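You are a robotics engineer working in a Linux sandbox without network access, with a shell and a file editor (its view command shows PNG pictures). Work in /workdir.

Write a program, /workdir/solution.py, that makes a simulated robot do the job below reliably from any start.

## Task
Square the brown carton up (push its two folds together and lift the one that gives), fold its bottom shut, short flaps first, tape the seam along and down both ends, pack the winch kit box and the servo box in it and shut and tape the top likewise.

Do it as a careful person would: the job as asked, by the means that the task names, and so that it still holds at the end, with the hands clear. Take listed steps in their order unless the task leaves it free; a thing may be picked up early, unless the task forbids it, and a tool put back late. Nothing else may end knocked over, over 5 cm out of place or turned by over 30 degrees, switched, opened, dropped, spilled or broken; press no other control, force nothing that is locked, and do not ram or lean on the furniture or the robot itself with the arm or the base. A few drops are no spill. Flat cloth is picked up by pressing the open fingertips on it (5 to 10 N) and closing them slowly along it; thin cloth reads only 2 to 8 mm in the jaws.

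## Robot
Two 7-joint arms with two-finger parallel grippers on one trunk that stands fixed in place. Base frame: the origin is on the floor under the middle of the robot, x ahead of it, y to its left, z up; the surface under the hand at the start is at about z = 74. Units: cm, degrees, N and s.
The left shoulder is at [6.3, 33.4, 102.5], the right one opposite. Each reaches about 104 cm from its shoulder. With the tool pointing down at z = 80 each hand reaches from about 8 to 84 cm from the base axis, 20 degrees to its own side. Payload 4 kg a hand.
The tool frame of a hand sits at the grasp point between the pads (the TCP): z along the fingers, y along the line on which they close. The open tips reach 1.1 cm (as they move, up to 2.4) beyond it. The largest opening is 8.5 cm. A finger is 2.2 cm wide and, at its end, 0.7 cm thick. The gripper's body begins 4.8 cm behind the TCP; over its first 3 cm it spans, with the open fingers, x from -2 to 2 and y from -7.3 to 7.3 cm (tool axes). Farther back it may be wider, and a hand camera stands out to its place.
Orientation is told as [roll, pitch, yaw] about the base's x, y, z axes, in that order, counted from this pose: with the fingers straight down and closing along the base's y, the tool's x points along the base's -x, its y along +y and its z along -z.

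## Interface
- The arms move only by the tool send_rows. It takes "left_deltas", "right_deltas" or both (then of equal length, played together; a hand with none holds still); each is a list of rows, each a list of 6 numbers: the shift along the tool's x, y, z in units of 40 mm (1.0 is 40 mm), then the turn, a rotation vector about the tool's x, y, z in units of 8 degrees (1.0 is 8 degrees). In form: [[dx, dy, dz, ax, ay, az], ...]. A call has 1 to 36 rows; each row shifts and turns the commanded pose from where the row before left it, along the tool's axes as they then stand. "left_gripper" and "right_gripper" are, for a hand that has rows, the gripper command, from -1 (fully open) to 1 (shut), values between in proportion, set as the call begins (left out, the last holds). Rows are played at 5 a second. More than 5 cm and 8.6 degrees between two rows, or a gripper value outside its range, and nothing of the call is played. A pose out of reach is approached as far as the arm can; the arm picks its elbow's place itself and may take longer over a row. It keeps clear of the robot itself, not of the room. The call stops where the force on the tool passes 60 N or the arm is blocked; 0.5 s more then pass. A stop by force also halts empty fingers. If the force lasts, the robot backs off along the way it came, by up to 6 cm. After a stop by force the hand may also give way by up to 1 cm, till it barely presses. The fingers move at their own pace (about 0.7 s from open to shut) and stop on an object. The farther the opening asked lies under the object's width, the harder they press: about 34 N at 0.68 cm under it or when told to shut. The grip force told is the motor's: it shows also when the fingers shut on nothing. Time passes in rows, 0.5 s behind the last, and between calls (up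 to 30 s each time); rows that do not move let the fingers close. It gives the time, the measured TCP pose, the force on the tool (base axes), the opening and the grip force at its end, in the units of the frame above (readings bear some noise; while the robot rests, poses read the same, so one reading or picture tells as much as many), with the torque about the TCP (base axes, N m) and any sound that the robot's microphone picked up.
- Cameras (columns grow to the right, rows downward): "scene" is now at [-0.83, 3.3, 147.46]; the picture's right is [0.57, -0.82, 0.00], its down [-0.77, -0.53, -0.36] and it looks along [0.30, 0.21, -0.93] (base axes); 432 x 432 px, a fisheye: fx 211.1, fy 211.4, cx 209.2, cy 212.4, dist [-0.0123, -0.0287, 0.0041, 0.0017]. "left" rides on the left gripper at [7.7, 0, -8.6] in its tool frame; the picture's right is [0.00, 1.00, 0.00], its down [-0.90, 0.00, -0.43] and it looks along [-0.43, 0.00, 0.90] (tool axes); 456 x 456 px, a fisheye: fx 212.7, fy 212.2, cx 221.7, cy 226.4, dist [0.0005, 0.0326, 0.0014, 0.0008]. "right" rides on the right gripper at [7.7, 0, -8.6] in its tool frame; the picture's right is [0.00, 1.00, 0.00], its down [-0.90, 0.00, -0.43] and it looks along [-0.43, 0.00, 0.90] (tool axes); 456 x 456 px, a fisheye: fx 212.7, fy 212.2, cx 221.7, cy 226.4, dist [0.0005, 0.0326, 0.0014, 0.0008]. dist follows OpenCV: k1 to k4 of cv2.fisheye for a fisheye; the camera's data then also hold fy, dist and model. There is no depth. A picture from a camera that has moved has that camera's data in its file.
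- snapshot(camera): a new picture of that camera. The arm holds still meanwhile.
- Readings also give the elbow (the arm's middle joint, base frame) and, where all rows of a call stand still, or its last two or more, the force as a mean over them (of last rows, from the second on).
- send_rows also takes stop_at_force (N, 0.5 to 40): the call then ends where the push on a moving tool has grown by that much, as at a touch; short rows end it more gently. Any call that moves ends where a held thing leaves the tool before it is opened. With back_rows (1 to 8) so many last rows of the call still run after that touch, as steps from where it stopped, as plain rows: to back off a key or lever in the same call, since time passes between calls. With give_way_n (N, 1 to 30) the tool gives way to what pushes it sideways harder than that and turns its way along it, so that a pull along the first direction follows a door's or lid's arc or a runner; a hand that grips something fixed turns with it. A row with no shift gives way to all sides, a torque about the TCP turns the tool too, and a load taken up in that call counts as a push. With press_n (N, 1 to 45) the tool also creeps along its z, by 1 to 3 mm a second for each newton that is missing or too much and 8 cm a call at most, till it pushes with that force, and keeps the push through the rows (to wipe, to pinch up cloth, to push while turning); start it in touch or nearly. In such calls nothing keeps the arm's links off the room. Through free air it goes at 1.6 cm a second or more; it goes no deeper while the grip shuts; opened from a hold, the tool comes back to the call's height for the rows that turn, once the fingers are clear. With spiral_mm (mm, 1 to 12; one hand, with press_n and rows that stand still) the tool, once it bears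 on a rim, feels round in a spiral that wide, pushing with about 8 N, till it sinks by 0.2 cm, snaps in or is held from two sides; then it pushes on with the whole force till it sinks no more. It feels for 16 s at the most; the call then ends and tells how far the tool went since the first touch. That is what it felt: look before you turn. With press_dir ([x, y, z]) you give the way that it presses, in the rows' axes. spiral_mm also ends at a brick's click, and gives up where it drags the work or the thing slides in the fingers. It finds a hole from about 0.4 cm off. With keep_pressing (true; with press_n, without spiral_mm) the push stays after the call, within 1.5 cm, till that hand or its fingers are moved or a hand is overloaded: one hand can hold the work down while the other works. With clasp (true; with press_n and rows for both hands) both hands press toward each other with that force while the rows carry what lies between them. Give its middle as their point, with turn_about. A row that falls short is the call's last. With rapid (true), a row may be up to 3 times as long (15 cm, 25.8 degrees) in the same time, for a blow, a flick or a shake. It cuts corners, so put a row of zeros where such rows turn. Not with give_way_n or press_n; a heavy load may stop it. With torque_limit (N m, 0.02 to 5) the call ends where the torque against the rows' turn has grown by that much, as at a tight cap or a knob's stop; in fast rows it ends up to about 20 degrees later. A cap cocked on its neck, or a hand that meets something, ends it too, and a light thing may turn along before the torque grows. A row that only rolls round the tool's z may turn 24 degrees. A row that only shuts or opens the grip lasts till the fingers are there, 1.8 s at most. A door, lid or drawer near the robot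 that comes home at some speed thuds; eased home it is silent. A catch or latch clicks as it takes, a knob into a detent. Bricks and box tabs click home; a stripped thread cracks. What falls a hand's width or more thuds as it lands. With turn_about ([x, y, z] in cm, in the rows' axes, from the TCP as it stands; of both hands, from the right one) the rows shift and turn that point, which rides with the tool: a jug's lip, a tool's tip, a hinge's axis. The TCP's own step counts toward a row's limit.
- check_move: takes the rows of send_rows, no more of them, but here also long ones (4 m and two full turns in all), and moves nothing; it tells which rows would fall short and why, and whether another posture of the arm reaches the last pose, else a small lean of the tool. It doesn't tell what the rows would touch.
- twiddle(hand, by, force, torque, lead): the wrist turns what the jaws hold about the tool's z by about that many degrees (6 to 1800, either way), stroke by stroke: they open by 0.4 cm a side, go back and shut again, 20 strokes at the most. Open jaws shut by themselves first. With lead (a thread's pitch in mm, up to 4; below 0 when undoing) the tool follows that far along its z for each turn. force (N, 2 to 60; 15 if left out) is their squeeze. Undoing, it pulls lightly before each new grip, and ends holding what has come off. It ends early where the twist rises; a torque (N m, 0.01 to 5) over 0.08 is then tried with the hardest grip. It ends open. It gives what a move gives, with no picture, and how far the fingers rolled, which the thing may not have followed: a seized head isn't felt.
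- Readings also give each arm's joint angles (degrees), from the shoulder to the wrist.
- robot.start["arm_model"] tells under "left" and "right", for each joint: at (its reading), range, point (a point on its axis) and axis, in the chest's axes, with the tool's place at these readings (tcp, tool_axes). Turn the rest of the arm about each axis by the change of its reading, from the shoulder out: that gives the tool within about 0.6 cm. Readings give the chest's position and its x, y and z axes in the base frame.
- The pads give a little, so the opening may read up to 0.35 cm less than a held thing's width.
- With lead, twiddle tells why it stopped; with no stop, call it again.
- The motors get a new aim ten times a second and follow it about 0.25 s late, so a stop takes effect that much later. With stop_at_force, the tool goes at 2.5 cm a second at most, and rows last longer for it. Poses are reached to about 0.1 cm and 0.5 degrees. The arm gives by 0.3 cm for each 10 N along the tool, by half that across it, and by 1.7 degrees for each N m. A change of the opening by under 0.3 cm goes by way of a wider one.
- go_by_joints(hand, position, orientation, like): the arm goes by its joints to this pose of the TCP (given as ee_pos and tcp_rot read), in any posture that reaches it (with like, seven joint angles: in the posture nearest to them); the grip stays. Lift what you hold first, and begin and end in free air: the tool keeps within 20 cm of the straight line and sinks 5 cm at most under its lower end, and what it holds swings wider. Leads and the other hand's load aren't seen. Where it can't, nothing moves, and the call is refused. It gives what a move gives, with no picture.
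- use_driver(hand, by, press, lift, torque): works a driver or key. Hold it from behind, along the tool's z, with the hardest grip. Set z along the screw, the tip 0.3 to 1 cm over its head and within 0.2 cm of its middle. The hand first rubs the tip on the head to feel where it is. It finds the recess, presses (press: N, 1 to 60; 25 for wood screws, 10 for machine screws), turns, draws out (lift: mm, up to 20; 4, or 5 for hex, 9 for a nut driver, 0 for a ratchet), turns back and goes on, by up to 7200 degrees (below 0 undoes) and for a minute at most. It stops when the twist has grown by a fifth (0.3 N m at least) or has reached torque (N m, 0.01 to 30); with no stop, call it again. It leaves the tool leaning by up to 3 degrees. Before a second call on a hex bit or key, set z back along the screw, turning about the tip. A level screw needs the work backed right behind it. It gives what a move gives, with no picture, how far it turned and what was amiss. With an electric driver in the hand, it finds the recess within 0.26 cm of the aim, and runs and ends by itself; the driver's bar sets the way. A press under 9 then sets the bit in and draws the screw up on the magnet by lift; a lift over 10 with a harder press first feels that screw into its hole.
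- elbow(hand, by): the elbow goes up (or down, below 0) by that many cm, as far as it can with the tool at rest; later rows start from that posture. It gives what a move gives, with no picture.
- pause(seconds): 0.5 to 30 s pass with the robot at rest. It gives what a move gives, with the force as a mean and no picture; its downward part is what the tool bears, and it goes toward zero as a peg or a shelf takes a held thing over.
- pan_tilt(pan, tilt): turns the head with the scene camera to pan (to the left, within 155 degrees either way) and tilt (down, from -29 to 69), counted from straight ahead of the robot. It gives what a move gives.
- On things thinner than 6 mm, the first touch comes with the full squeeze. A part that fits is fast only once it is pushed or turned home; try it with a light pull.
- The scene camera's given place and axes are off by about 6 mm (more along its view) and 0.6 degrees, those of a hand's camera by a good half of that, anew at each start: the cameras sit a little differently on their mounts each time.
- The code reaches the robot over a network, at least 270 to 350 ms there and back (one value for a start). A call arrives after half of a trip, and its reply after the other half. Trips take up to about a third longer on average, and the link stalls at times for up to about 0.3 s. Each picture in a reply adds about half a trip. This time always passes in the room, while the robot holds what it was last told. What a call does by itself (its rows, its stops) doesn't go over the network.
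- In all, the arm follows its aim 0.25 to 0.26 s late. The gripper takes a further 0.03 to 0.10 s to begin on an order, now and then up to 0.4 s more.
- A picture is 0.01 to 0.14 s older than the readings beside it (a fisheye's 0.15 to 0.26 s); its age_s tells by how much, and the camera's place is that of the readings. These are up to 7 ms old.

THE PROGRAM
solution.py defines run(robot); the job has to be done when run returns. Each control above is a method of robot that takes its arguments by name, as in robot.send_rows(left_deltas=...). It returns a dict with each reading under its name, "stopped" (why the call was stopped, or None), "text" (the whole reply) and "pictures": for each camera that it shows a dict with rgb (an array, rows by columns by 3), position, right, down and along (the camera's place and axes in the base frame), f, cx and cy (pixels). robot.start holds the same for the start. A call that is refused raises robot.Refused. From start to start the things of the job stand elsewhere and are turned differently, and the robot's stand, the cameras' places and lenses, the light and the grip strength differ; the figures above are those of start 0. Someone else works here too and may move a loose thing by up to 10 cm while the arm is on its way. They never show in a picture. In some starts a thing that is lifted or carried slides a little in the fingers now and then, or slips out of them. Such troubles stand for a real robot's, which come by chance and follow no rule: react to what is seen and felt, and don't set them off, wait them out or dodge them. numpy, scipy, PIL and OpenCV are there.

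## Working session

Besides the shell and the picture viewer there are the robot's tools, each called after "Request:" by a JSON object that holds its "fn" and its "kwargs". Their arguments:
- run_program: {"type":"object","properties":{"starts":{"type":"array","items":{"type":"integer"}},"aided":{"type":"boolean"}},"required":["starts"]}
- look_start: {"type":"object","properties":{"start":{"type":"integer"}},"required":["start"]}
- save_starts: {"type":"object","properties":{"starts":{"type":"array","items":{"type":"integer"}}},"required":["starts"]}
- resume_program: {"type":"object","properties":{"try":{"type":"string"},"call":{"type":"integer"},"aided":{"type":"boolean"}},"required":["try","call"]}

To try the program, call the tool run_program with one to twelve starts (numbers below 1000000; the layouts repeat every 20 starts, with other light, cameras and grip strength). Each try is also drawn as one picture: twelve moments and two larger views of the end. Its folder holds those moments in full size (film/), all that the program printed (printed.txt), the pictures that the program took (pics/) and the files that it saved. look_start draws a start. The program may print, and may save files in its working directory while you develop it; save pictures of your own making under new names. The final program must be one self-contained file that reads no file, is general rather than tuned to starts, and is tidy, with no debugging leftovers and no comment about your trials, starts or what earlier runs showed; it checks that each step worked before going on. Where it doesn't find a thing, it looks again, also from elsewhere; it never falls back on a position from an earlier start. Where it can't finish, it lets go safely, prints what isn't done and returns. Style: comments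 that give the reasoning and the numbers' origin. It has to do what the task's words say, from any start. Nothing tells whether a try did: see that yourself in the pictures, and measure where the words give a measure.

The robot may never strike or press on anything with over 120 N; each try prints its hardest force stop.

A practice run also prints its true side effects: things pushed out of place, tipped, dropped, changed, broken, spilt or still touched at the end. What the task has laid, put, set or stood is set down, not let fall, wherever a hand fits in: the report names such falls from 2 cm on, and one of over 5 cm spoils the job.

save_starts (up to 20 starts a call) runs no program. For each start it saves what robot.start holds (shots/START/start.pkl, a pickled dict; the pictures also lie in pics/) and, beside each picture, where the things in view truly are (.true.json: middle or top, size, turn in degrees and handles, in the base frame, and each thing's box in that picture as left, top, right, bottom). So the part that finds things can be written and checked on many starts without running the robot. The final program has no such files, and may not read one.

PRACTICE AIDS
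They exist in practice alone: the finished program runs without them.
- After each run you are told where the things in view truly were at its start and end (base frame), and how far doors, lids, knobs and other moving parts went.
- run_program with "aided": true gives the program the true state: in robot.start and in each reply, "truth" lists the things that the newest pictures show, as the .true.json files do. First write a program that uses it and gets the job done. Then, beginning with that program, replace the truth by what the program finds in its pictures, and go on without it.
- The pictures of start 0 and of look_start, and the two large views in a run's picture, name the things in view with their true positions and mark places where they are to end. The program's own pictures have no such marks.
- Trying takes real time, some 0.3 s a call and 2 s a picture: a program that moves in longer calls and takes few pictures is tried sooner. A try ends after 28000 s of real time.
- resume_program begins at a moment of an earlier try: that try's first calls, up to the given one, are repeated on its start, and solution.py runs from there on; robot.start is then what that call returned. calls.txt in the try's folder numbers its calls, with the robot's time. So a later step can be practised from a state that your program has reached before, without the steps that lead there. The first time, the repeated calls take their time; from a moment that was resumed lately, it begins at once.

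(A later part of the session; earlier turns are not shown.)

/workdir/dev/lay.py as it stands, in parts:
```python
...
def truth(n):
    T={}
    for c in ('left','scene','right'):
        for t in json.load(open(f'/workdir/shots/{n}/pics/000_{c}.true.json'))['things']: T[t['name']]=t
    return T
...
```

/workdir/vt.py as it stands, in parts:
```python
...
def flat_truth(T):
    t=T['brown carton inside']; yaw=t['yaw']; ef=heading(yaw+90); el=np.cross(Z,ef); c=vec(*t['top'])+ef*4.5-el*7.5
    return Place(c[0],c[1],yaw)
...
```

```bash
cd /workdir && for f in dev/base.py dev/sq.py dev/e11.py dev/turn.py dev/e12.py dev/flap.py dev/e14.py dev/e16.py dev/close.py; do echo "#### $f"; cat $f | cut -c1-260; done
```

```text
#### dev/base.py
import math, time, json, pickle
import numpy as np
import cv2
from scipy.spatial.transform import Rotation as Rot, Slerp
from PIL import Image
np.set_printoptions(precision=2, suppress=True, linewidth=160)
R0 = np.diag([-1.0, 1.0, -1.0])
def V(*a): return np.array(a, float)
def unit(v): v=np.asarray(v,float); return v/np.linalg.norm(v)
def rot(axis, deg): return Rot.from_rotvec(unit(axis)*math.radians(deg)).as_matrix()
X,Y,Z=np.eye(3)
def frame(z, y=None, x=None):
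    z=unit(z)
    if y is not None:
        y=unit(np.asarray(y,float)-z*np.dot(y,z)); x=np.cross(y,z)
    else:
        x=unit(np.asarray(x,float)-z*np.dot(x,z)); y=np.cross(z,x)
    return np.column_stack([x,y,z])
def rpy2R(r): return Rot.from_euler('xyz', r, degrees=True).as_matrix()@R0
def R2rpy(R): return Rot.from_matrix(R@R0).as_euler('xyz', degrees=True)
class Bot:
    def __init__(s, robot):
        s.r=robot; s.last=robot.start; s.cmd={}
        for h in ('left','right'): s.cmd[h]=s.pose(h)
        s.n=0; s.held={}; s.arm={h:Arm(robot.start,h) for h in s.cmd} if 'arm_model' in robot.start else {h:Arm(ARM0,h) for h in s.cmd}
    def pose(s,h): return np.array(s.last[h+'_ee_pos'],float), rpy2R(s.last[h+'_tcp_rot'])
    def force(s,h): return np.array(s.last[h+'_wrist_force'],float)
    def gap(s,h): return s.last[h+'_finger_gap']
    def call(s,name,**k):
        r=getattr(s.r,name)(**k)
        if 'left_ee_pos' in r: s.last=r
        s.n+=1
        ex=[l for l in r.get('text','').split('\n') if not l.startswith(('left_','right_','time_s','chest','head','truth','left joints','right joints','stopped','stops so far')) and l.strip()]
        if ex: log('TEXT',s.n,ex[:3])
        return r
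    def rows(s,h,path):
        p,R=s.cmd[h]; out=[]
        for q,Q in path:
            out.append(list(R.T@(q-p)/4)+list(Rot.from_matrix(R.T@Q).as_rotvec(degrees=True)/8))
            p,R=q,Q
        return [[float(x) for x in r] for r in out]
    def play(s,paths,grip={},**k):
        n=max(len(p) for p in paths.values())
        paths={h:list(p)+[p[-1]]*(n-len(p)) for h,p in paths.items()}
        for i in range(0,n,36):
            a={h+'_deltas':s.rows(h,p[i:i+36]) for h,p in paths.items()}
            a.update({h+'_gripper':g for h,g in grip.items()})
            r=s.call('send_rows',**a,**k)
            for h,p in paths.items():
                s.cmd[h]=p[i:i+36][-1]
                if r['stopped'] or 'press_n' in k or 'give_way_n' in k: s.cmd[h]=s.pose(h)
            for h in paths:
                e=np.linalg.norm(s.pose(h)[0]-s.cmd[h][0])
                if e>1.5: log('LAG',h,round(e,1),r[h+'_joint angles'],r['text'][:150] if not r['text'].startswith('time') else '')
                if not s.held.get(h) and np.linalg.norm(s.force(h))<2.5: s.cmd[h]=s.pose(h)
            if r['stopped'] and 'left the tool' in r['stopped'] and not any(s.held.get(h) for h in paths):
                return s.play({h:s.line(h,*p[i+int(np.argmin([np.linalg.norm(q-s.cmd[h][0]) for q,_ in p[i:i+36]])):]) for h,p in paths.items()},grip,**k)
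            if r['stopped']: log('STOP',r['stopped'][:70]); break
        return r
    def line(s,h,*wps,step=4.0,turn=8.0,start=None):
        p,R=start or s.cmd[h]; path=[]
        for q,Q in wps:
            q=p if q is None else np.asarray(q,float); Q=R if Q is None else Q
            rv=Rot.from_matrix(R.T@Q).as_rotvec()
            n=max(1,math.ceil(np.linalg.norm(q-p)/step),math.ceil(math.degrees(np.linalg.norm(rv))/turn))
            for i in range(1,n+1):
                path.append((p+(q-p)*i/n, R@Rot.from_rotvec(rv*i/n).as_matrix()))
            p,R=q,Q
        return path
    def move(s,h,p=None,R=None,grip=None,step=4.0,turn=8.0,**k):
        return s.play({h:s.line(h,(p,R),step=step,turn=turn)},{} if grip is None else {h:grip},**k)
    def grip(s,h,g,n=1): return s.play({h:[s.cmd[h]]*n},{h:g})
    def joints(s,h,p,R,like=None):
        k=dict(hand=h,position=[float(x) for x in p],orientation=[float(x) for x in R2rpy(R)])
        if like is not None: k['like']=[float(x) for x in like]
        r=s.call('go_by_joints',**k); s.cmd[h]=s.pose(h); return r
    def snap(s,cam,name=None):
        r=s.r.snapshot(camera=cam); pic=r['pictures'][cam]
        if name:
            Image.fromarray(pic['rgb']).save(name+'.png'); pickle.dump(pic,open(name+'.pkl','wb'))
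        if 'truth' in r: s.truth=r['truth']
        return pic
    def show(s,tag='',hs=('left','right'),q=False):
        l=s.last; t=f"[{tag}] #{s.n}"
        for h in hs:
            t+=f" {h[0].upper()} {np.round(l[h+'_ee_pos'],1).tolist()} F{l[h+'_wrist_force']} g{l[h+'_finger_gap']}"
            if q: t+=f" q{np.round(l[h+'_joint angles']).astype(int).tolist()}"
        log(t)
    def q(s,h): return np.array(s.last[h+'_joint angles'],float)
    def enter(s,h,*wps):
        path=[wps[0]]+s.line(h,*wps[1:],start=wps[0])
        r=s.arm[h].best(path,s.q(h))
        log('enter',h,[(round(a[0]),round(a[1]),np.round(a[2]).astype(int).tolist()) for a in r[:1]])
        s.joints(h,*wps[0],like=r[0][2]); s.move(h,*wps[0])
def log(*a):
    print(*a,file=open('log.txt','a'))
def look_R(d, up=Z):
    """tool rotation so that the camera looks along d with picture-up = up"""
    d=unit(d); dn=-unit(up-d*np.dot(up,d)); rt=np.cross(dn,d)
    C=np.column_stack([rt,dn,d]); Ct=np.column_stack([[0,1,0],[-.902,0,-.4317],[-.4317,0,.902]])
    U,_,Wt=np.linalg.svd(C@Ct.T); return U@Wt
CAM=V(7.7,0,-8.6)
def look_pose(c,t,up=Z):
    R=look_R(np.asarray(t,float)-c,up); return np.asarray(c,float)-R@CAM,R
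def things(tr):
    if isinstance(tr,dict): tr=tr['things']
    return {t['name']:t for t in tr}
def state(b,tag='',cams=('scene',)):
    T={}
    for c in cams:
        b.snap(c,tag+'_'+c if tag else None); T.update(things(b.truth))
    s=f'<{tag}> '
    for n,t in sorted(T.items()):
        if 'now' in t: s+=n.replace('brown carton ','').replace(' flap','').replace('bottom','B').replace('top','T').replace(' wall','W').replace(' ','')+f"={t['now']:.0f} "
    for n,t in T.items():
        if n=='brown carton': s+=f"| {t['centre']} yaw {t['yaw']} tilt {t['tilt']}"
        elif 'tape' in n and 'gun' not in n: s+='\n    '+str({k:v for k,v in t.items() if k not in('box',)})
    log(s)
    return T
ARM0={'arm_model': {'left': {'at': [0.3, 34.49, -42.75, 70.79, 22.79, 83.01, 139.45], 'range': [[-175.0, 175.0], [-126.0, 126.0], [-175.0, 175.0], [2.0, 145.0], [-175.0, 175.0], [-117.0, 117.0], [-175.0, 175.0]], 'point': [[6.0, 33.0, -12.84], [6.0, 33.54, 0.0
def tilt(inward,deg):
    a=math.radians(deg); return frame(-Z*math.cos(a)+inward*math.sin(a),x=-inward*math.cos(a)-Z*math.sin(a))
def corner(R): return R[:,2]*2.4-R[:,0]*1.1

def G(gap): return float(1-2*gap/8.5)
def tiplen(gap): return float(np.interp(gap,[0,3,5,7,8.5],[2.4,2.3,2.05,1.6,1.1]))
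#### dev/sq.py
def square(b,c,el,over=150,dbg=True):
    RL=tilt(-el,7); RR=tilt(el,-2)
    pl=c+el*11.0-corner(RL)+Z*.32; pr=c-el*27-corner(RR)+Z*.2
    b.play({h:[b.cmd[h]] for h in b.cmd},{'left':1,'right':1})
    b.enter('right',(pr+Z*20,RR),(pr,RR),(pr+el*10+Z*15,tilt(el,-38)),(pr+el*20+Z*8,tilt(el,-45))); b.enter('left',(pl+Z*20,RL),(pl,RL),(pl-el*8,tilt(-el,42)))
    b.play({'left':b.line('left',(pl+Z*3+el*.5,RL),(pl+el*.5,RL),(pl,RL),step=2),'right':b.line('right',(pr+Z*3,RR),(pr,RR),step=2)}); b.show('at')
    b.move('right',pr+el*3,stop_at_force=4,step=.3)
    d=[float(x) for x in RR.T@el]
    b.move('right',b.cmd['right'][0]+Z*2.5,RR,step=.2,press_n=28,press_dir=d); b.show(f'up')
    b.move('right',b.cmd['right'][0]+Z*3,RR,step=.3,press_n=8,press_dir=d); b.show(f'up')
    if dbg: state(b,f'u')
    A0=c+el*11.0; side=V(-1.1,0,1.7)
    p,R=b.pose('right'); C=p+R@side; log('C',(C-A0)@el,C[2]-74)
    def poses(a):
        A=A0-el*np.interp(a,[20,110],[0,9]); r=math.radians(a)
        D=math.hypot(22+15*math.cos(r),15*math.sin(r))+.3; g=math.atan2(15*math.sin(r),22+15*math.cos(r))+math.radians(2)
        C=A+D*(-math.cos(g)*el+math.sin(g)*Z)+Z*.4
        RR=tilt(el,-math.degrees(g)*np.interp(a,[20,40],[.2,1]))
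        tl=np.interp(a,[70,110],[7,40]); RL=tilt(-el,tl); h=.1+2.2*math.sin(math.radians(tl))
        return (A+Z*h+el*np.interp(a,[45,90,115],[0,.35,1.0])-corner(RL),RL),(C-RR@side,RR)
    for a0,a1 in ((23,45),(45,70),(70,90),(90,110)):
        ps=[poses(a) for a in np.arange(a0,a1+.1,2)]
        b.play({'left':[p[0] for p in ps],'right':[p[1] for p in ps]}); b.show(str(a1))
        if dbg: state(b,f'a{a1}')
    p,R=b.cmd['right']
    b.move('right',p-Z*3,step=.2,stop_at_force=3); b.show('down')
    if dbg: state(b,'d1')
    p,R=b.cmd['right']; pl,RL=b.cmd['left']
    def arc(a): r=math.radians(a); return 15*(-math.cos(r)*el+math.sin(r)*Z)
    path=lambda a0,a1:[(p+arc(a)-arc(110)-Z*.2,R) for a in np.arange(a0,a1+.1,2)]
    b.play({'right':path(112,120),'left':b.line('left',(pl+el*4+Z*1.5,RL),step=1)}); b.show('120')
    if dbg: state(b,'d2')
    b.move('left',pl+el*14+Z*14)
    b.play({'right':path(122,over)}); b.show('over')
    if dbg: state(b,'d3')
    b.play({'right':path(100,over)[::-1]}); b.move('right',b.cmd['right'][0]-el*8+Z*3); b.show('off')
    state(b,'d4')
#### dev/e11.py
def run(robot):
    b=Bot(robot)
    ef=rot(Z,-5)@X; el=np.cross(Z,ef)
    p,R=b.cmd['right']; pl,RL=b.cmd['left']
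    def arc(a): r=math.radians(a); return 15*(-math.cos(r)*el+math.sin(r)*Z)
    path=lambda a0,a1:[(p+arc(a)-arc(116),R) for a in np.arange(a0,a1+.1,1.5)]
    b.move('left',pl+el*10+Z*12)
    b.play({'right':path(117,140)},stop_at_force=10); b.show('over'); state(b,'d3')
    b.play({'right':path(120,132)[::-1]}); b.show('120'); state(b)
    b.play({'right':path(105,120)[::-1]}); b.show('105'); state(b)
    b.move('right',b.cmd['right'][0]-el*3+Z*1.2,step=.5); b.show('off'); state(b)
    b.move('right',b.cmd['right'][0]-el*3+Z*.3,step=.5); b.show('off'); state(b)
    b.move('right',b.cmd['right'][0]-el*3+Z*.3,step=.5); b.show('off'); state(b)
    b.move('right',b.cmd['right'][0]-el*5+Z*2,step=.5); b.show('off'); state(b,'d4')
    b.call('pause',seconds=20); state(b)
#### dev/turn.py
def turn(b,c,el,hw,a0,a1,to,gap=5,force=8,top=92):
    """c: clasp point on the axis; el: axis to the left; hands roll from a0 to a1 (0: cameras up)"""
    def pose(h,mid,ang,out=0):
        s=1 if h=='left' else -1; t=np.interp(abs(ang),[0,20,80,100,160,180],[20,20,0,0,-30,-30])
        R=rot(el,ang)@frame(-s*el,x=Z)@rot(Y,-t); t=math.radians(t)
        return mid+s*el*(hw+out)+rot(el,ang)@Z*math.sin(t)*tiplen(gap)+s*el*(tiplen(gap)*math.cos(t)+1.1*abs(math.sin(t))),R
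    n=int(abs(a1-a0)/5)
    way_=[(c+Z*(top-c[2])*u,a0) for u in np.linspace(0,1,7)[1:]]
    way_+=[(V(*(c+(to-c)*u)[:2],top),a0+(a1-a0)*u) for u in np.linspace(0,1,n+1)[1:]]
    way_+=[(V(*to[:2],z),a1) for z in np.linspace(top,to[2]+1,7)[1:]]
    b.play({h:[b.cmd[h]] for h in b.cmd},{h:G(gap) for h in b.cmd})
    for h in ('right','left'):
        p,R=pose(h,c,a0,3); b.enter(h,(p+Z*18,R),(p,R),*[pose(h,m,a) for m,a in way_[5::3]])
    b.play({h:b.line(h,pose(h,c,a0,3),pose(h,c,a0,1.2),step=2.5) for h in b.cmd})
    b.play({h:b.line(h,pose(h,c,a0,-1.5),step=.3) for h in b.cmd},stop_at_force=2.5); b.show('touch'); state(b,'q0')
    def go(ws,m0,a0):
        for i in range(0,len(ws),36):
            for h in b.cmd: b.cmd[h]=pose(h,m0,a0)
            r=b.play({h:[pose(h,m,a) for m,a in ws[i:i+36]] for h in b.cmd},clasp=True,press_n=force); m0,a0=ws[i:i+36][-1]
            log([l for l in r['text'].split('\n') if not l.startswith(('left_','right_','time','chest','head','truth'))][:3])
    go([(c,a0)]*4,c,a0); b.show('clasp'); state(b)
    go(way_,c,a0); b.show('turned',q=True); state(b,'q1')
    go([(to+Z*z,a1) for z in (.7,.4,.1,-.1)],to+Z,a1); b.show('down'); state(b,'q2')
    b.play({h:b.line(h,(b.cmd[h][0]+el*(3 if h=='left' else -3),None),step=.7) for h in b.cmd}); b.show('off'); T=state(b,'q3')
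    b.play({h:b.line(h,(b.cmd[h][0]+el*(3 if h=='left' else -3)+Z*22,None)) for h in b.cmd})
    return T
#### dev/e12.py
def run(robot):
    b=Bot(robot)
    ef=rot(Z,-5)@X; el=np.cross(Z,ef)
    b.move('right',b.cmd['right'][0]+Z*10-el*8)
    c=V(44.35,-15.55,81.7)
    turn(b,c,el,11.2,0,90,c+el*3+Z*(12.65-7.7))
    state(b,'end',('scene',))
#### dev/flap.py
def flap_pose(H,inward,f,r,lean=20,clear=0):
    a=math.radians(f); u=Z*math.cos(a)+inward*math.sin(a); n=-inward*math.cos(a)+Z*math.sin(a)
    R=tilt(inward,lean)
    return H+u*r+n*(.18+clear+1.1*abs(R[:,0]@n))-R[:,2]*2.4,R
#### dev/e14.py
def run(robot):
    b=Bot(robot)
    ef=rot(Z,-5)@X; el=np.cross(Z,ef)
    c=V(44.75,-12.65,91.35); S={'left':1,'right':-1}
    P=lambda h,f,cl=0:flap_pose(c+S[h]*el*11.15,-S[h]*el,f,5.5,clear=cl)
    b.play({h:[b.cmd[h]] for h in S},{h:1 for h in S})
    for h in S:
        p,R=P(h,0,2); b.enter(h,(p+Z*8,R),(p,R),P(h,90),P(h,135))
    b.play({h:b.line(h,P(h,0,2),P(h,0,.3),step=2) for h in S})
    f0=0
    for f1 in (30,60,90,0,110,0,135,0):
        fs=np.arange(f0,f1+.1*np.sign(f1-f0),5*np.sign(f1-f0))
        b.play({h:[P(h,f) for f in fs]+[P(h,f1)]*4 for h in S}); log(f1,b.last['left_mean force'],b.last['right_mean force']); state(b,f'f{f1}'); f0=f1
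#### dev/e16.py
def run(robot):
    b=Bot(robot)
    ef=rot(Z,-5)@X; el=np.cross(Z,ef)
    c=V(44.85,-12.7,91.35); S={'left':1,'right':-1}
    P=lambda h,f,cl=0:flap_pose(c+S[h]*el*11.15,-S[h]*el,f,5.5,np.interp(f,[100,150,165],[20,8,3]),clear=cl)
    def go(f0,f1,**k): b.play({h:[P(h,f) for f in np.linspace(f0,f1,16)] for h in S},**k)
    go(0,60)
    for f in (145,152,160,168):
        go(60,f); b.show(); state(b); go(f,60); state(b)
#### dev/close.py
S={'left':1,'right':-1}
DELTA=20
def swivel(b,c,el,to,deg):
    h='right'; ef=np.cross(el,Z)
    def pose(u):
        Q=rot(Z,deg*u); n=Q@-ef
        return V(*(c+(to-c)*u+n*7.67)[:2],96.2),frame(-Z,y=n)
    path=[pose(u) for u in np.linspace(0,1,30)]
    p,R=path[0]
    b.grip(h,G(4)); b.enter(h,(p+Z*10,R),*path[::3])
    b.move(h,p,R,step=2); b.grip(h,1)
    b.play({h:path})
    b.grip(h,G(3)); b.move(h,b.cmd[h][0]+Z*10); return state(b,'sw')
def longs(b,c,e):
    el=np.cross(Z,e)
    P=lambda h,f,cl=0:flap_pose(c+S[h]*el*7.67,-S[h]*el,f,5.0,30,clear=cl)
    b.play({h:[b.cmd[h]] for h in S},{h:1 for h in S})
    for h in ('right','left'):
        p,R=P(h,0,2); b.enter(h,(p+Z*8,R),(p,R),P(h,90))
    b.play({h:b.line(h,P(h,0,2),P(h,0,.3),step=2) for h in S})
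    b.play({h:[P(h,f) for f in np.arange(0,99,4)] for h in S}); b.show('long'); state(b)
    b.play({h:[P(h,f) for f in np.arange(96,30,-8)]+b.line(h,(P(h,30)[0]+Z*10+el*S[h]*10,None),start=P(h,32)) for h in S})
def gp(c,e,s,z,be,side=0):
    R=gunR(be,-e); return c+e*s+Z*z+np.cross(Z,e)*side-R@ROLLER,R@rot(Y,DELTA)
def take_gun(b,g,yaw,c,e):
    u=rot(Z,yaw)@X; w=np.cross(Z,u)
    p=g-u*5.5-w*1.7; R=frame(-Z,y=w)@rot(Y,DELTA)
    up=[(p+Z*12,R),gp(c,e,-4,-3,75,-22),gp(c,e,8,8,88,-10),gp(c,e,14,6,90)]
    b.grip('right',G(6)); b.enter('right',(p+Z*12,R),(p,R),*up,gp(c,e,12.5,-5,90),gp(c,e,4,1.2,85),gp(c,e,-12,1.2,47),gp(c,e,-12.5,-7,47))
    b.move('right',p,R,step=2); b.grip('right',1); b.held['right']=True; b.show('gun',q=True)
    return up
def hold(b,c,e):
    R=frame(-Z,x=-e); p=c-e*7
    b.grip('left',G(6.5)); b.enter('left',(p+Z*12,R),(p,R),(c+np.cross(Z,e)*6,tilt(-np.cross(Z,e),35)))
    b.move('left',p+Z*7); b.move('left',p+Z*1.6,step=.4)
    b.play({'left':[b.cmd['left']]*4},press_n=16,keep_pressing=True); b.show('hold')
```

```bash
cd /workdir && for f in dev/gun.py dev/e24.py dev/e25.py dev/nw.py dev/e29.py src/x_survey.py src/x_cam.py dev/lay.py; do echo "#### $f"; cat $f | cut -c1-300; done
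```

```text
#### dev/gun.py
def gunR(beta,pull=-X):
    """tool rotation with gun upright; u points away from pull, beta below level"""
    a=math.radians(beta); u=-pull*math.cos(a)-Z*math.sin(a); w=-pull*math.sin(a)+Z*math.cos(a)
    return np.column_stack([-u,w,-np.cross(u,w)])
ROLLER=V(-19.6,-3.35,0)
def gunpose(c,beta,pull=-X):
    R=gunR(beta,pull); return c-R@ROLLER,R
#### dev/e24.py
GR=rot(Y,17)@rot(Z,180); ROLLER=V(-18.9,-3.35,.7)
def gp(c,e,s,z,be,side=0):
    R=gunR(be,-e); return c+e*s+Z*z+np.cross(Z,e)*side-R@ROLLER,R@GR
def about(a,b,k,n):
    (p0,R0_),(p1,R1)=a,b
    rv=Rot.from_matrix(R0_.T@R1).as_rotvec(); out=[]
    for u in np.linspace(0,1,n+1)[1:]:
        R=R0_@Rot.from_rotvec(rv*u).as_matrix(); out.append(((p0+R0_@k)*(1-u)+(p1+R1@k)*u-R@k,R))
    return out
def run(robot):
    b=Bot(robot)
    ef=rot(Z,-5)@X; el=np.cross(Z,ef)
    c=V(44.85,-12.7,0); to=V(46,-12,0); psi=12
    b.play({h:b.line(h,(b.cmd[h][0]+Z*10+Y*S[h]*10,None)) for h in S})
    T=swivel(b,c,el,to,95+psi)
    c=(V(*T['brown carton front bottom flap']['centre'])+V(*T['brown carton back bottom flap']['centre']))/2; c[2]=91.72; log('c',c)
    e=rot(Z,psi+.5)@X; el=np.cross(Z,e)
    longs(b,c,e); c[2]=91.9
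    g=lambda s,z,be:gp(c,e,s,z,be)
    u=rot(Z,14)@X; w=np.cross(Z,u)
    p=V(48,-48.9,77.6)-u*4.8-w*1.7; R=frame(-Z,y=w)@GR
    b.enter('left',(V(45,20,104),b.cmd['left'][1])); b.grip('right',G(6)); b.joints('right',p+Z*12,R,like=[-50,60,-58,90,50,85,-10]); b.show('over',q=True)
    b.move('right',p,R,step=2); b.show('at'); b.grip('right',1); b.held['right']=True; b.show('gun',q=True); b.snap('right','grasp')
    Rg=frame(-Z,y=rot(Z,-25)@Y); M=(V(54,-26,106)-Rg@ROLLER,Rg@GR)
    path=b.line('right',(p+Z*2,R),step=.5)+b.line('right',(p+Z*8,R),(V(36,p[1]+3,102),R),M,step=3,turn=6,start=(p+Z*2,R))+about(M,g(4,14,90),V(0,0,-10),24)
    b.play({'right':path}); b.move('right',*g(15,9,90),step=3); b.show('lift',q=True); state(b,'up',('scene','right'))
    # left hold, finger line 45 deg to the seam, leaning
    d=rot(Z,135)@e; RL=tilt(-d,20); pl=c-e*6.5-RL@V(1.1,0,tiplen(8))
    b.grip('left',G(8)); b.enter('left',(pl+Z*12,RL),(pl,RL),(c+el*6,tilt(-el,35)))
    b.move('left',pl+Z*6); b.move('left',pl,step=.4)
    b.play({'left':[b.cmd['left']]*4},press_n=14,press_dir=[float(x) for x in RL.T@-Z],keep_pressing=True); b.show('hold',q=True); state(b,'hold')
    b.move('right',*g(14.5,-5.5,90),step=2); b.move('right',*g(11,-5.5,90),step=.3,stop_at_force=3); b.show('wall',q=True)
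    s0=(b.pose('right')[0]-g(0,0,90)[0])@e; log('s0',s0); k=.9; s0-=1.2
    path=b.line('right',g(s0+k,-5.5,90),g(s0+k,0,90),step=.5)+[g(s0+k*math.cos(a),k*math.sin(a),90) for a in np.radians(np.arange(15,91,15))]
    b.play({'right':path}); b.move('right',*g(3,k,90),step=.7); b.show('top'); state(b,'t1')
    b.grip('left',G(8.5)); b.move('left',b.cmd['left'][0]+Z*5,step=1.5)
    R=tilt(-el,35); p=c+el*5.8-R@V(1.1,0,tiplen(7))
    b.play({'left':b.line('left',(b.cmd['left'][0]+el*12+Z*3,None),(p+Z*5+el*5,R),(p+Z*1,R),step=3)},{'left':G(7)})
    b.play({'left':[b.cmd['left']]*7},press_n=10,press_dir=[float(x) for x in R.T@-Z],keep_pressing=True); b.show('hold2'); state(b,'t2')
    s1=s0-22.7
    k=.7; b.move('right',*g(s1+3,k,42),step=.7,turn=2.5); b.show('near',q=True); state(b,'t3')
    path=b.line('right',g(s1,k,42),step=.5)+[g(s1-k*math.sin(a),k*math.cos(a),42) for a in np.radians(np.arange(15,91,15))]
    b.play({'right':path}); b.show('corner'); state(b,'t4')
    b.move('right',*g(s1-k,-6.5,42),step=.5); b.show('down',q=True); state(b,'t5')
    for be in (48,54,60,66,72,80):
        a=math.radians(be); off=max(k,-1.2*math.cos(a)+2.45*math.sin(a)+.2,-10.5*math.cos(a)+5.95*math.sin(a)+(5.6**2-min(5.6,10.5*math.sin(a)+5.95*math.cos(a)-6.5)**2)**.5)
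        b.move('right',*g(s1-off,-6.5,be),step=.5,turn=2); b.show(f'b{be}'); state(b,f'b{be}')
    b.move('right',*g(s1-6,-2,75),step=1); b.show('away'); state(b,'t6')
#### dev/e25.py
GR=rot(Y,17)@rot(Z,180); ROLLER=V(-18.9,-3.35,.7)
def gp(c,e,s,z,be,side=0):
    R=gunR(be,-e); return c+e*s+Z*z+np.cross(Z,e)*side-R@ROLLER,R@GR
def run(robot):
    b=Bot(robot); b.held['right']=True
    c=V(45.5,-12,91.9); e=rot(Z,12.7)@X; el=np.cross(Z,e)
    g=lambda s,z,be:gp(c,e,s,z,be)
    b.cmd['right']=g(15,9,90)
    d=rot(Z,135)@e; RL=tilt(-d,20); pl=c-e*6.5-RL@V(1.1,0,tiplen(8)); RL=RL@rot(Z,180)
    R=tilt(-el,35); p=c+el*5.8-R@V(1.1,0,tiplen(7)); R=R@rot(Z,180)
    b.grip('left',G(8)); b.enter('left',(pl+Z*12+el*18,RL),(pl+Z*12,RL),(pl,RL),(p,R))
    b.move('left',pl+Z*12); b.move('left',pl+Z*6); b.move('left',pl,step=.4)
    b.play({'left':[b.cmd['left']]*4},press_n=14,press_dir=[float(x) for x in RL.T@-Z],keep_pressing=True); b.show('hold',q=True); state(b,'hold')
    b.move('right',*g(14.5,-6,90),step=2); b.move('right',*g(11,-6,90),step=.3,stop_at_force=3); b.show('wall',q=True)
    s0=(b.pose('right')[0]-g(0,0,90)[0])@e; log('s0',s0); k=.9; s0-=1.2; b.cmd['right']=b.pose('right')
    path=b.line('right',g(s0+k,-6,90),g(s0+k,0,90),step=.5)+[g(s0+k*math.cos(a),k*math.sin(a),90) for a in np.radians(np.arange(15,91,15))]
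    b.play({'right':path}); b.move('right',*g(5,k,90),step=.7); b.show('top'); state(b,'t1')
    b.grip('left',G(8.5)); b.move('left',b.cmd['left'][0]+Z*5,step=1.5)
    b.play({'left':b.line('left',(b.cmd['left'][0]+el*12+Z*3,None),(p+Z*5+el*5+e*0,R),(p+Z*1,R),step=3)},{'left':G(7)})
    b.play({'left':[b.cmd['left']]*7},press_n=12,press_dir=[float(x) for x in R.T@-Z],keep_pressing=True); b.show('hold2',q=True); state(b,'t2')
    for s,be,k in ((0,75,.8),(-4,60,.7),(-8,45,.5)):
        b.move('right',*g(s,k,be),step=.7,turn=2.5); b.show('near',q=True)
    state(b,'t3')
#### dev/nw.py
GR=rot(Y,17)@rot(Z,180); ROLLER=V(-18.9,-3.35,.7)
def gp(c,e,s,z,be,side=0):
    R=gunR(be,-e); return c+e*s+Z*z+np.cross(Z,e)*side-R@ROLLER,R@GR
class NW:
    def __init__(s,robot):
        s.b=b=Bot(robot); b.held['right']=True; s.h='right'
        s.c=V(45.5,-12,91.9); s.e=rot(Z,12.7)@X; s.el=np.cross(Z,s.e)
        b.cmd['right']=s.g(-8,.8,45)
    def g(s,a,z,be): return gp(s.c,s.e,a,z,be)
    def at(s):
        p,R=s.b.pose(s.h); r=p+R@GR.T@ROLLER-s.c; return r@s.e,r[2],r@s.el
    def sh(s,t):
        b=s.b; T=V(*b.last['right_ft_torque']); F=b.force(s.h)
        log(t,np.round(s.at(),2),'F',np.round([F@s.e,F[2]+4.3,F@s.el],1),'T',np.round([T@s.e,T[2],T@s.el],2),b.gap(s.h),b.force('left'))
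    def go(s,a,z,be,step=.5,turn=2.5,**k):
        b=s.b; b.play({s.h:b.line(s.h,s.g(a,z,be),step=step,turn=turn)+[s.g(a,z,be)]*3},**k); s.sh(f'{a:.1f},{z:.1f},{be}')
    def pr(s,a,z,be,d,f,step=.7,turn=2.5,n=0):
        b=s.b; h=s.h; b.cmd[h]=b.pose(h); p=s.at()
        a=p[0] if a is None else a; z=p[1] if z is None else z
        b.play({h:b.line(h,s.g(a,z,be),step=step,turn=turn)+[s.g(a,z,be)]*n},press_n=f,press_dir=[float(x) for x in b.cmd[h][1].T@unit(d)]); s.sh(f'p {a:.1f},{z:.1f},{be}')
#### dev/e29.py
def run(robot):
    n=NW(robot); b=n.b; go=n.go; e=n.e; h='right'
    b.cmd['right']=b.pose('right')
    n.pr(None,None,90,-Z,8,n=3)
    n.pr(2,None,80,-Z,9); n.pr(-7,None,70,-Z,9); n.pr(-9,None,58,-Z,10);  n.pr(-10.8,None,44,-Z,10)
    B=44; s1=-11.2; k=1.2
    b.cmd[h]=b.pose(h); z=n.at()[1]
    path=b.line(h,*[n.g(s1-k*math.sin(a),z-k+k*math.cos(a),B) for a in np.radians([0,20,40,60,75])],n.g(s1-1.8,-.6,B),n.g(s1-1.8,-1.4,B),step=.4)
    b.play({h:path}); n.sh('hop')
    n.pr(None,None,B,e,6,n=4)
    n.pr(None,-5.8,B,e,6,step=.4)
    for be in (50,54,58,62,66,70): n.pr(None,-5.8,be,e,5,turn=1.5)
    b.cmd[h]=b.pose(h); s=n.at()[0]
    go(s-2,-6,60); go(-15,2,60); go(-15,9,60); go(-16,12,90); state(b,'c',('scene','left'))
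#### src/x_survey.py
PARK={LEFT:Pose(vec(40,26,106),leaning(-Y,12)),RIGHT:Pose(vec(40,-48,106),leaning(Y,12))}
def run(robot):
    r=Spy(robot); h=Hands(r); r.tag='survey'
    h.call('pan_tilt',pan=-10,tilt=55)
    for k in BOTH: h.enter(k,PARK[k])
    for c in ('scene','left','right'): h.picture(c)
    log(truth_line(r.truth))
#### src/x_cam.py
def run(robot):
    r=Spy(robot); h=Hands(r); r.tag='cam'
    h.jaws({LEFT:0,RIGHT:0})
    # camera lowest / back block lowest, over the winch box edge and the table
    h.enter(RIGHT,Pose(vec(45,-45,108),leaning(Y,20)))
    h.enter(LEFT,Pose(vec(49,-25,95),leaning(-Y,70)))
    h.move({LEFT:Pose(vec(49,-25,83),leaning(-Y,70))})
    h.move({LEFT:Pose(vec(49,-25,77),leaning(-Y,70))},step=.3,stop_at_force=3); h.picture('scene')
    h.shift({LEFT:Z*15})
    R=leaning(-Y,75)@rot(Z,180)
    h.enter(LEFT,Pose(vec(49,-25,95),R))
    h.move({LEFT:Pose(vec(49,-25,82),R)})
    h.move({LEFT:Pose(vec(49,-25,76),R)},step=.3,stop_at_force=3); h.picture('scene')
#### dev/lay.py
import json,numpy as np,math
from PIL import Image,ImageDraw
def truth(n):
    T={}
    for c in ('left','scene','right'):
        for t in json.load(open(f'/workdir/shots/{n}/pics/000_{c}.true.json'))['things']: T[t['name']]=t
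    return T
if __name__=='__main__':
    S=2.2; W,H=320,230; im=Image.new('RGB',(W*5,H*4),'white'); d=ImageDraw.Draw(im)
    for n in range(20):
        T=truth(n); ox,oy=n%5*W,n//5*H
        P=lambda p:(ox+W/2-20-p[1]*S,oy+H-5-p[0]*S)
        def rect(c,yaw,a0,a1,b0,b1,col):
            u=np.array([math.cos(math.radians(yaw)),math.sin(math.radians(yaw))]); v=np.array([-u[1],u[0]]); c=np.array(c[:2])
            d.polygon([P(c+u*a+v*b) for a,b in((a0,b0),(a1,b0),(a1,b1),(a0,b1))],outline=col)
        d.rectangle([ox,oy,ox+W,oy+H],outline='grey'); d.text((ox+3,oy+3),str(n),fill='black')
        for y in(33,-33,0): x,y_=P((6 if y else 0,y)); d.ellipse([x-4,y_-4,x+4,y_+4],fill='black')
        for k,t in T.items():
            if k=='brown carton': rect(t['centre'],t['yaw'],-11,26,-12.65,12.65,'brown')
            elif 'size' in t and 'centre' in t: rect(t['centre'],t['yaw'],-t['size'][0]/2,t['size'][0]/2,-t['size'][1]/2,t['size'][1]/2,{'r':'red','w':'green','s':'blue','c':'black'}.get(k[0],'grey'))
            elif 'corners' in t: d.polygon([P(c) for c in t['corners']],outline='teal')
    im.save('/workdir/tmp/lay.png')
```

```bash
cd /workdir && python3 dev/lay.py && python3 - <<'E'
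exec(open('vt.py').read())
import sys; sys.path.insert(0,'dev')
from lay import truth
for n in range(20):
    T=truth(n); f=flat_truth(T) if 'brown carton inside' in T else None
    o=f"{n:2d} flat {f.x:.0f},{f.y:.0f},{f.yaw+180:.0f}"
    for k,t in T.items():
        if k.startswith(('red','winch','servo')) or 'leaf' in k: o+=f" | {k[:3]} {t['centre'][0]:.0f},{t['centre'][1]:.0f},{t['yaw']:.0f}"
    print(o)
print(T.keys())
E
```

```text
 0 flat 55,-7,67 | win 68,20,-49 | ser 50,27,-49 | red 54,-36,-14
 1 flat 46,-5,75 | win 39,23,123 | ser 60,22,121
 2 flat 49,-16,82 | win 59,20,9 | ser 64,9,-25 | red 53,-48,10 | car 88,-25,-91
 3 flat 50,-28,86 | win 44,14,13 | ser 63,12,-165 | red 54,-56,20
 4 flat 40,-18,90 | win 35,18,-5 | ser 47,10,-21 | car 68,-18,-90 | red 40,-52,0
 5 flat 46,-7,103 | win 34,20,39 | ser 48,33,-143 | car 77,-12,-83 | red 43,-35,14
 6 flat 49,-21,70 | win 40,3,-172 | ser 42,13,92 | red 47,-53,0 | car 83,-35,-97
 7 flat 44,-14,77 | win 44,14,142 | ser 59,16,103 | car 80,-26,-86 | red 49,-51,5
 8 flat 49,-6,86 | win 34,28,-65 | ser 56,27,-74 | car 79,-10,-107 | red 46,-46,18
 9 flat 50,-13,91 | win 34,11,-11 | ser 42,21,145 | red 45,-48,24 | car 79,-16,-85
10 flat 39,-8,114 | win 38,20,-20 | ser 43,33,-145 | car 68,-7,-76 | red 44,-43,-4
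11 flat 50,-14,90 | win 44,13,60 | ser 63,25,70 | car 78,-14,-90 | red 50,-46,0
12 flat 44,-14,85 | win 38,28,30 | ser 64,11,85 | car 82,-16,-84 | red 48,-49,14
13 flat 51,-13,61 | win 52,29,7 | ser 54,15,19
14 flat 44,-15,91 | win 37,18,114 | ser 49,14,-34 | car 71,-13,-84 | red 47,-46,10
15 flat 49,-32,99 | win 32,-8,12 | ser 49,-4,142 | red 46,-66,5 | car 74,-34,-87
16 flat 51,-29,101 | win 44,2,-170 | ser 61,6,-33 | red 47,-55,-1 | car 80,-30,-101
17 flat 48,-9,93 | win 43,25,-82 | ser 55,17,2 | car 78,-10,-99 | red 54,-43,4
18 flat 38,-17,85 | win 45,21,-33 | ser 43,8,-40 | car 70,-17,-74 | red 43,-56,13
19 flat 52,-17,79 | win 57,9,-167 | ser 48,18,-152 | red 57,-50,-1 | car 89,-24,-81
dict_keys(['brown carton', 'winch kit box', 'brown carton inside', 'servo box', 'brown carton back wall', 'brown carton back bottom flap', 'brown carton back top flap', 'brown carton front bottom flap', 'brown carton left wall', 'brown carton front top flap', 'brown carton left bottom flap', 'brown carton left top flap', 'red tape gun', 'carton leaflet', 'teal club t-shirt'])
```

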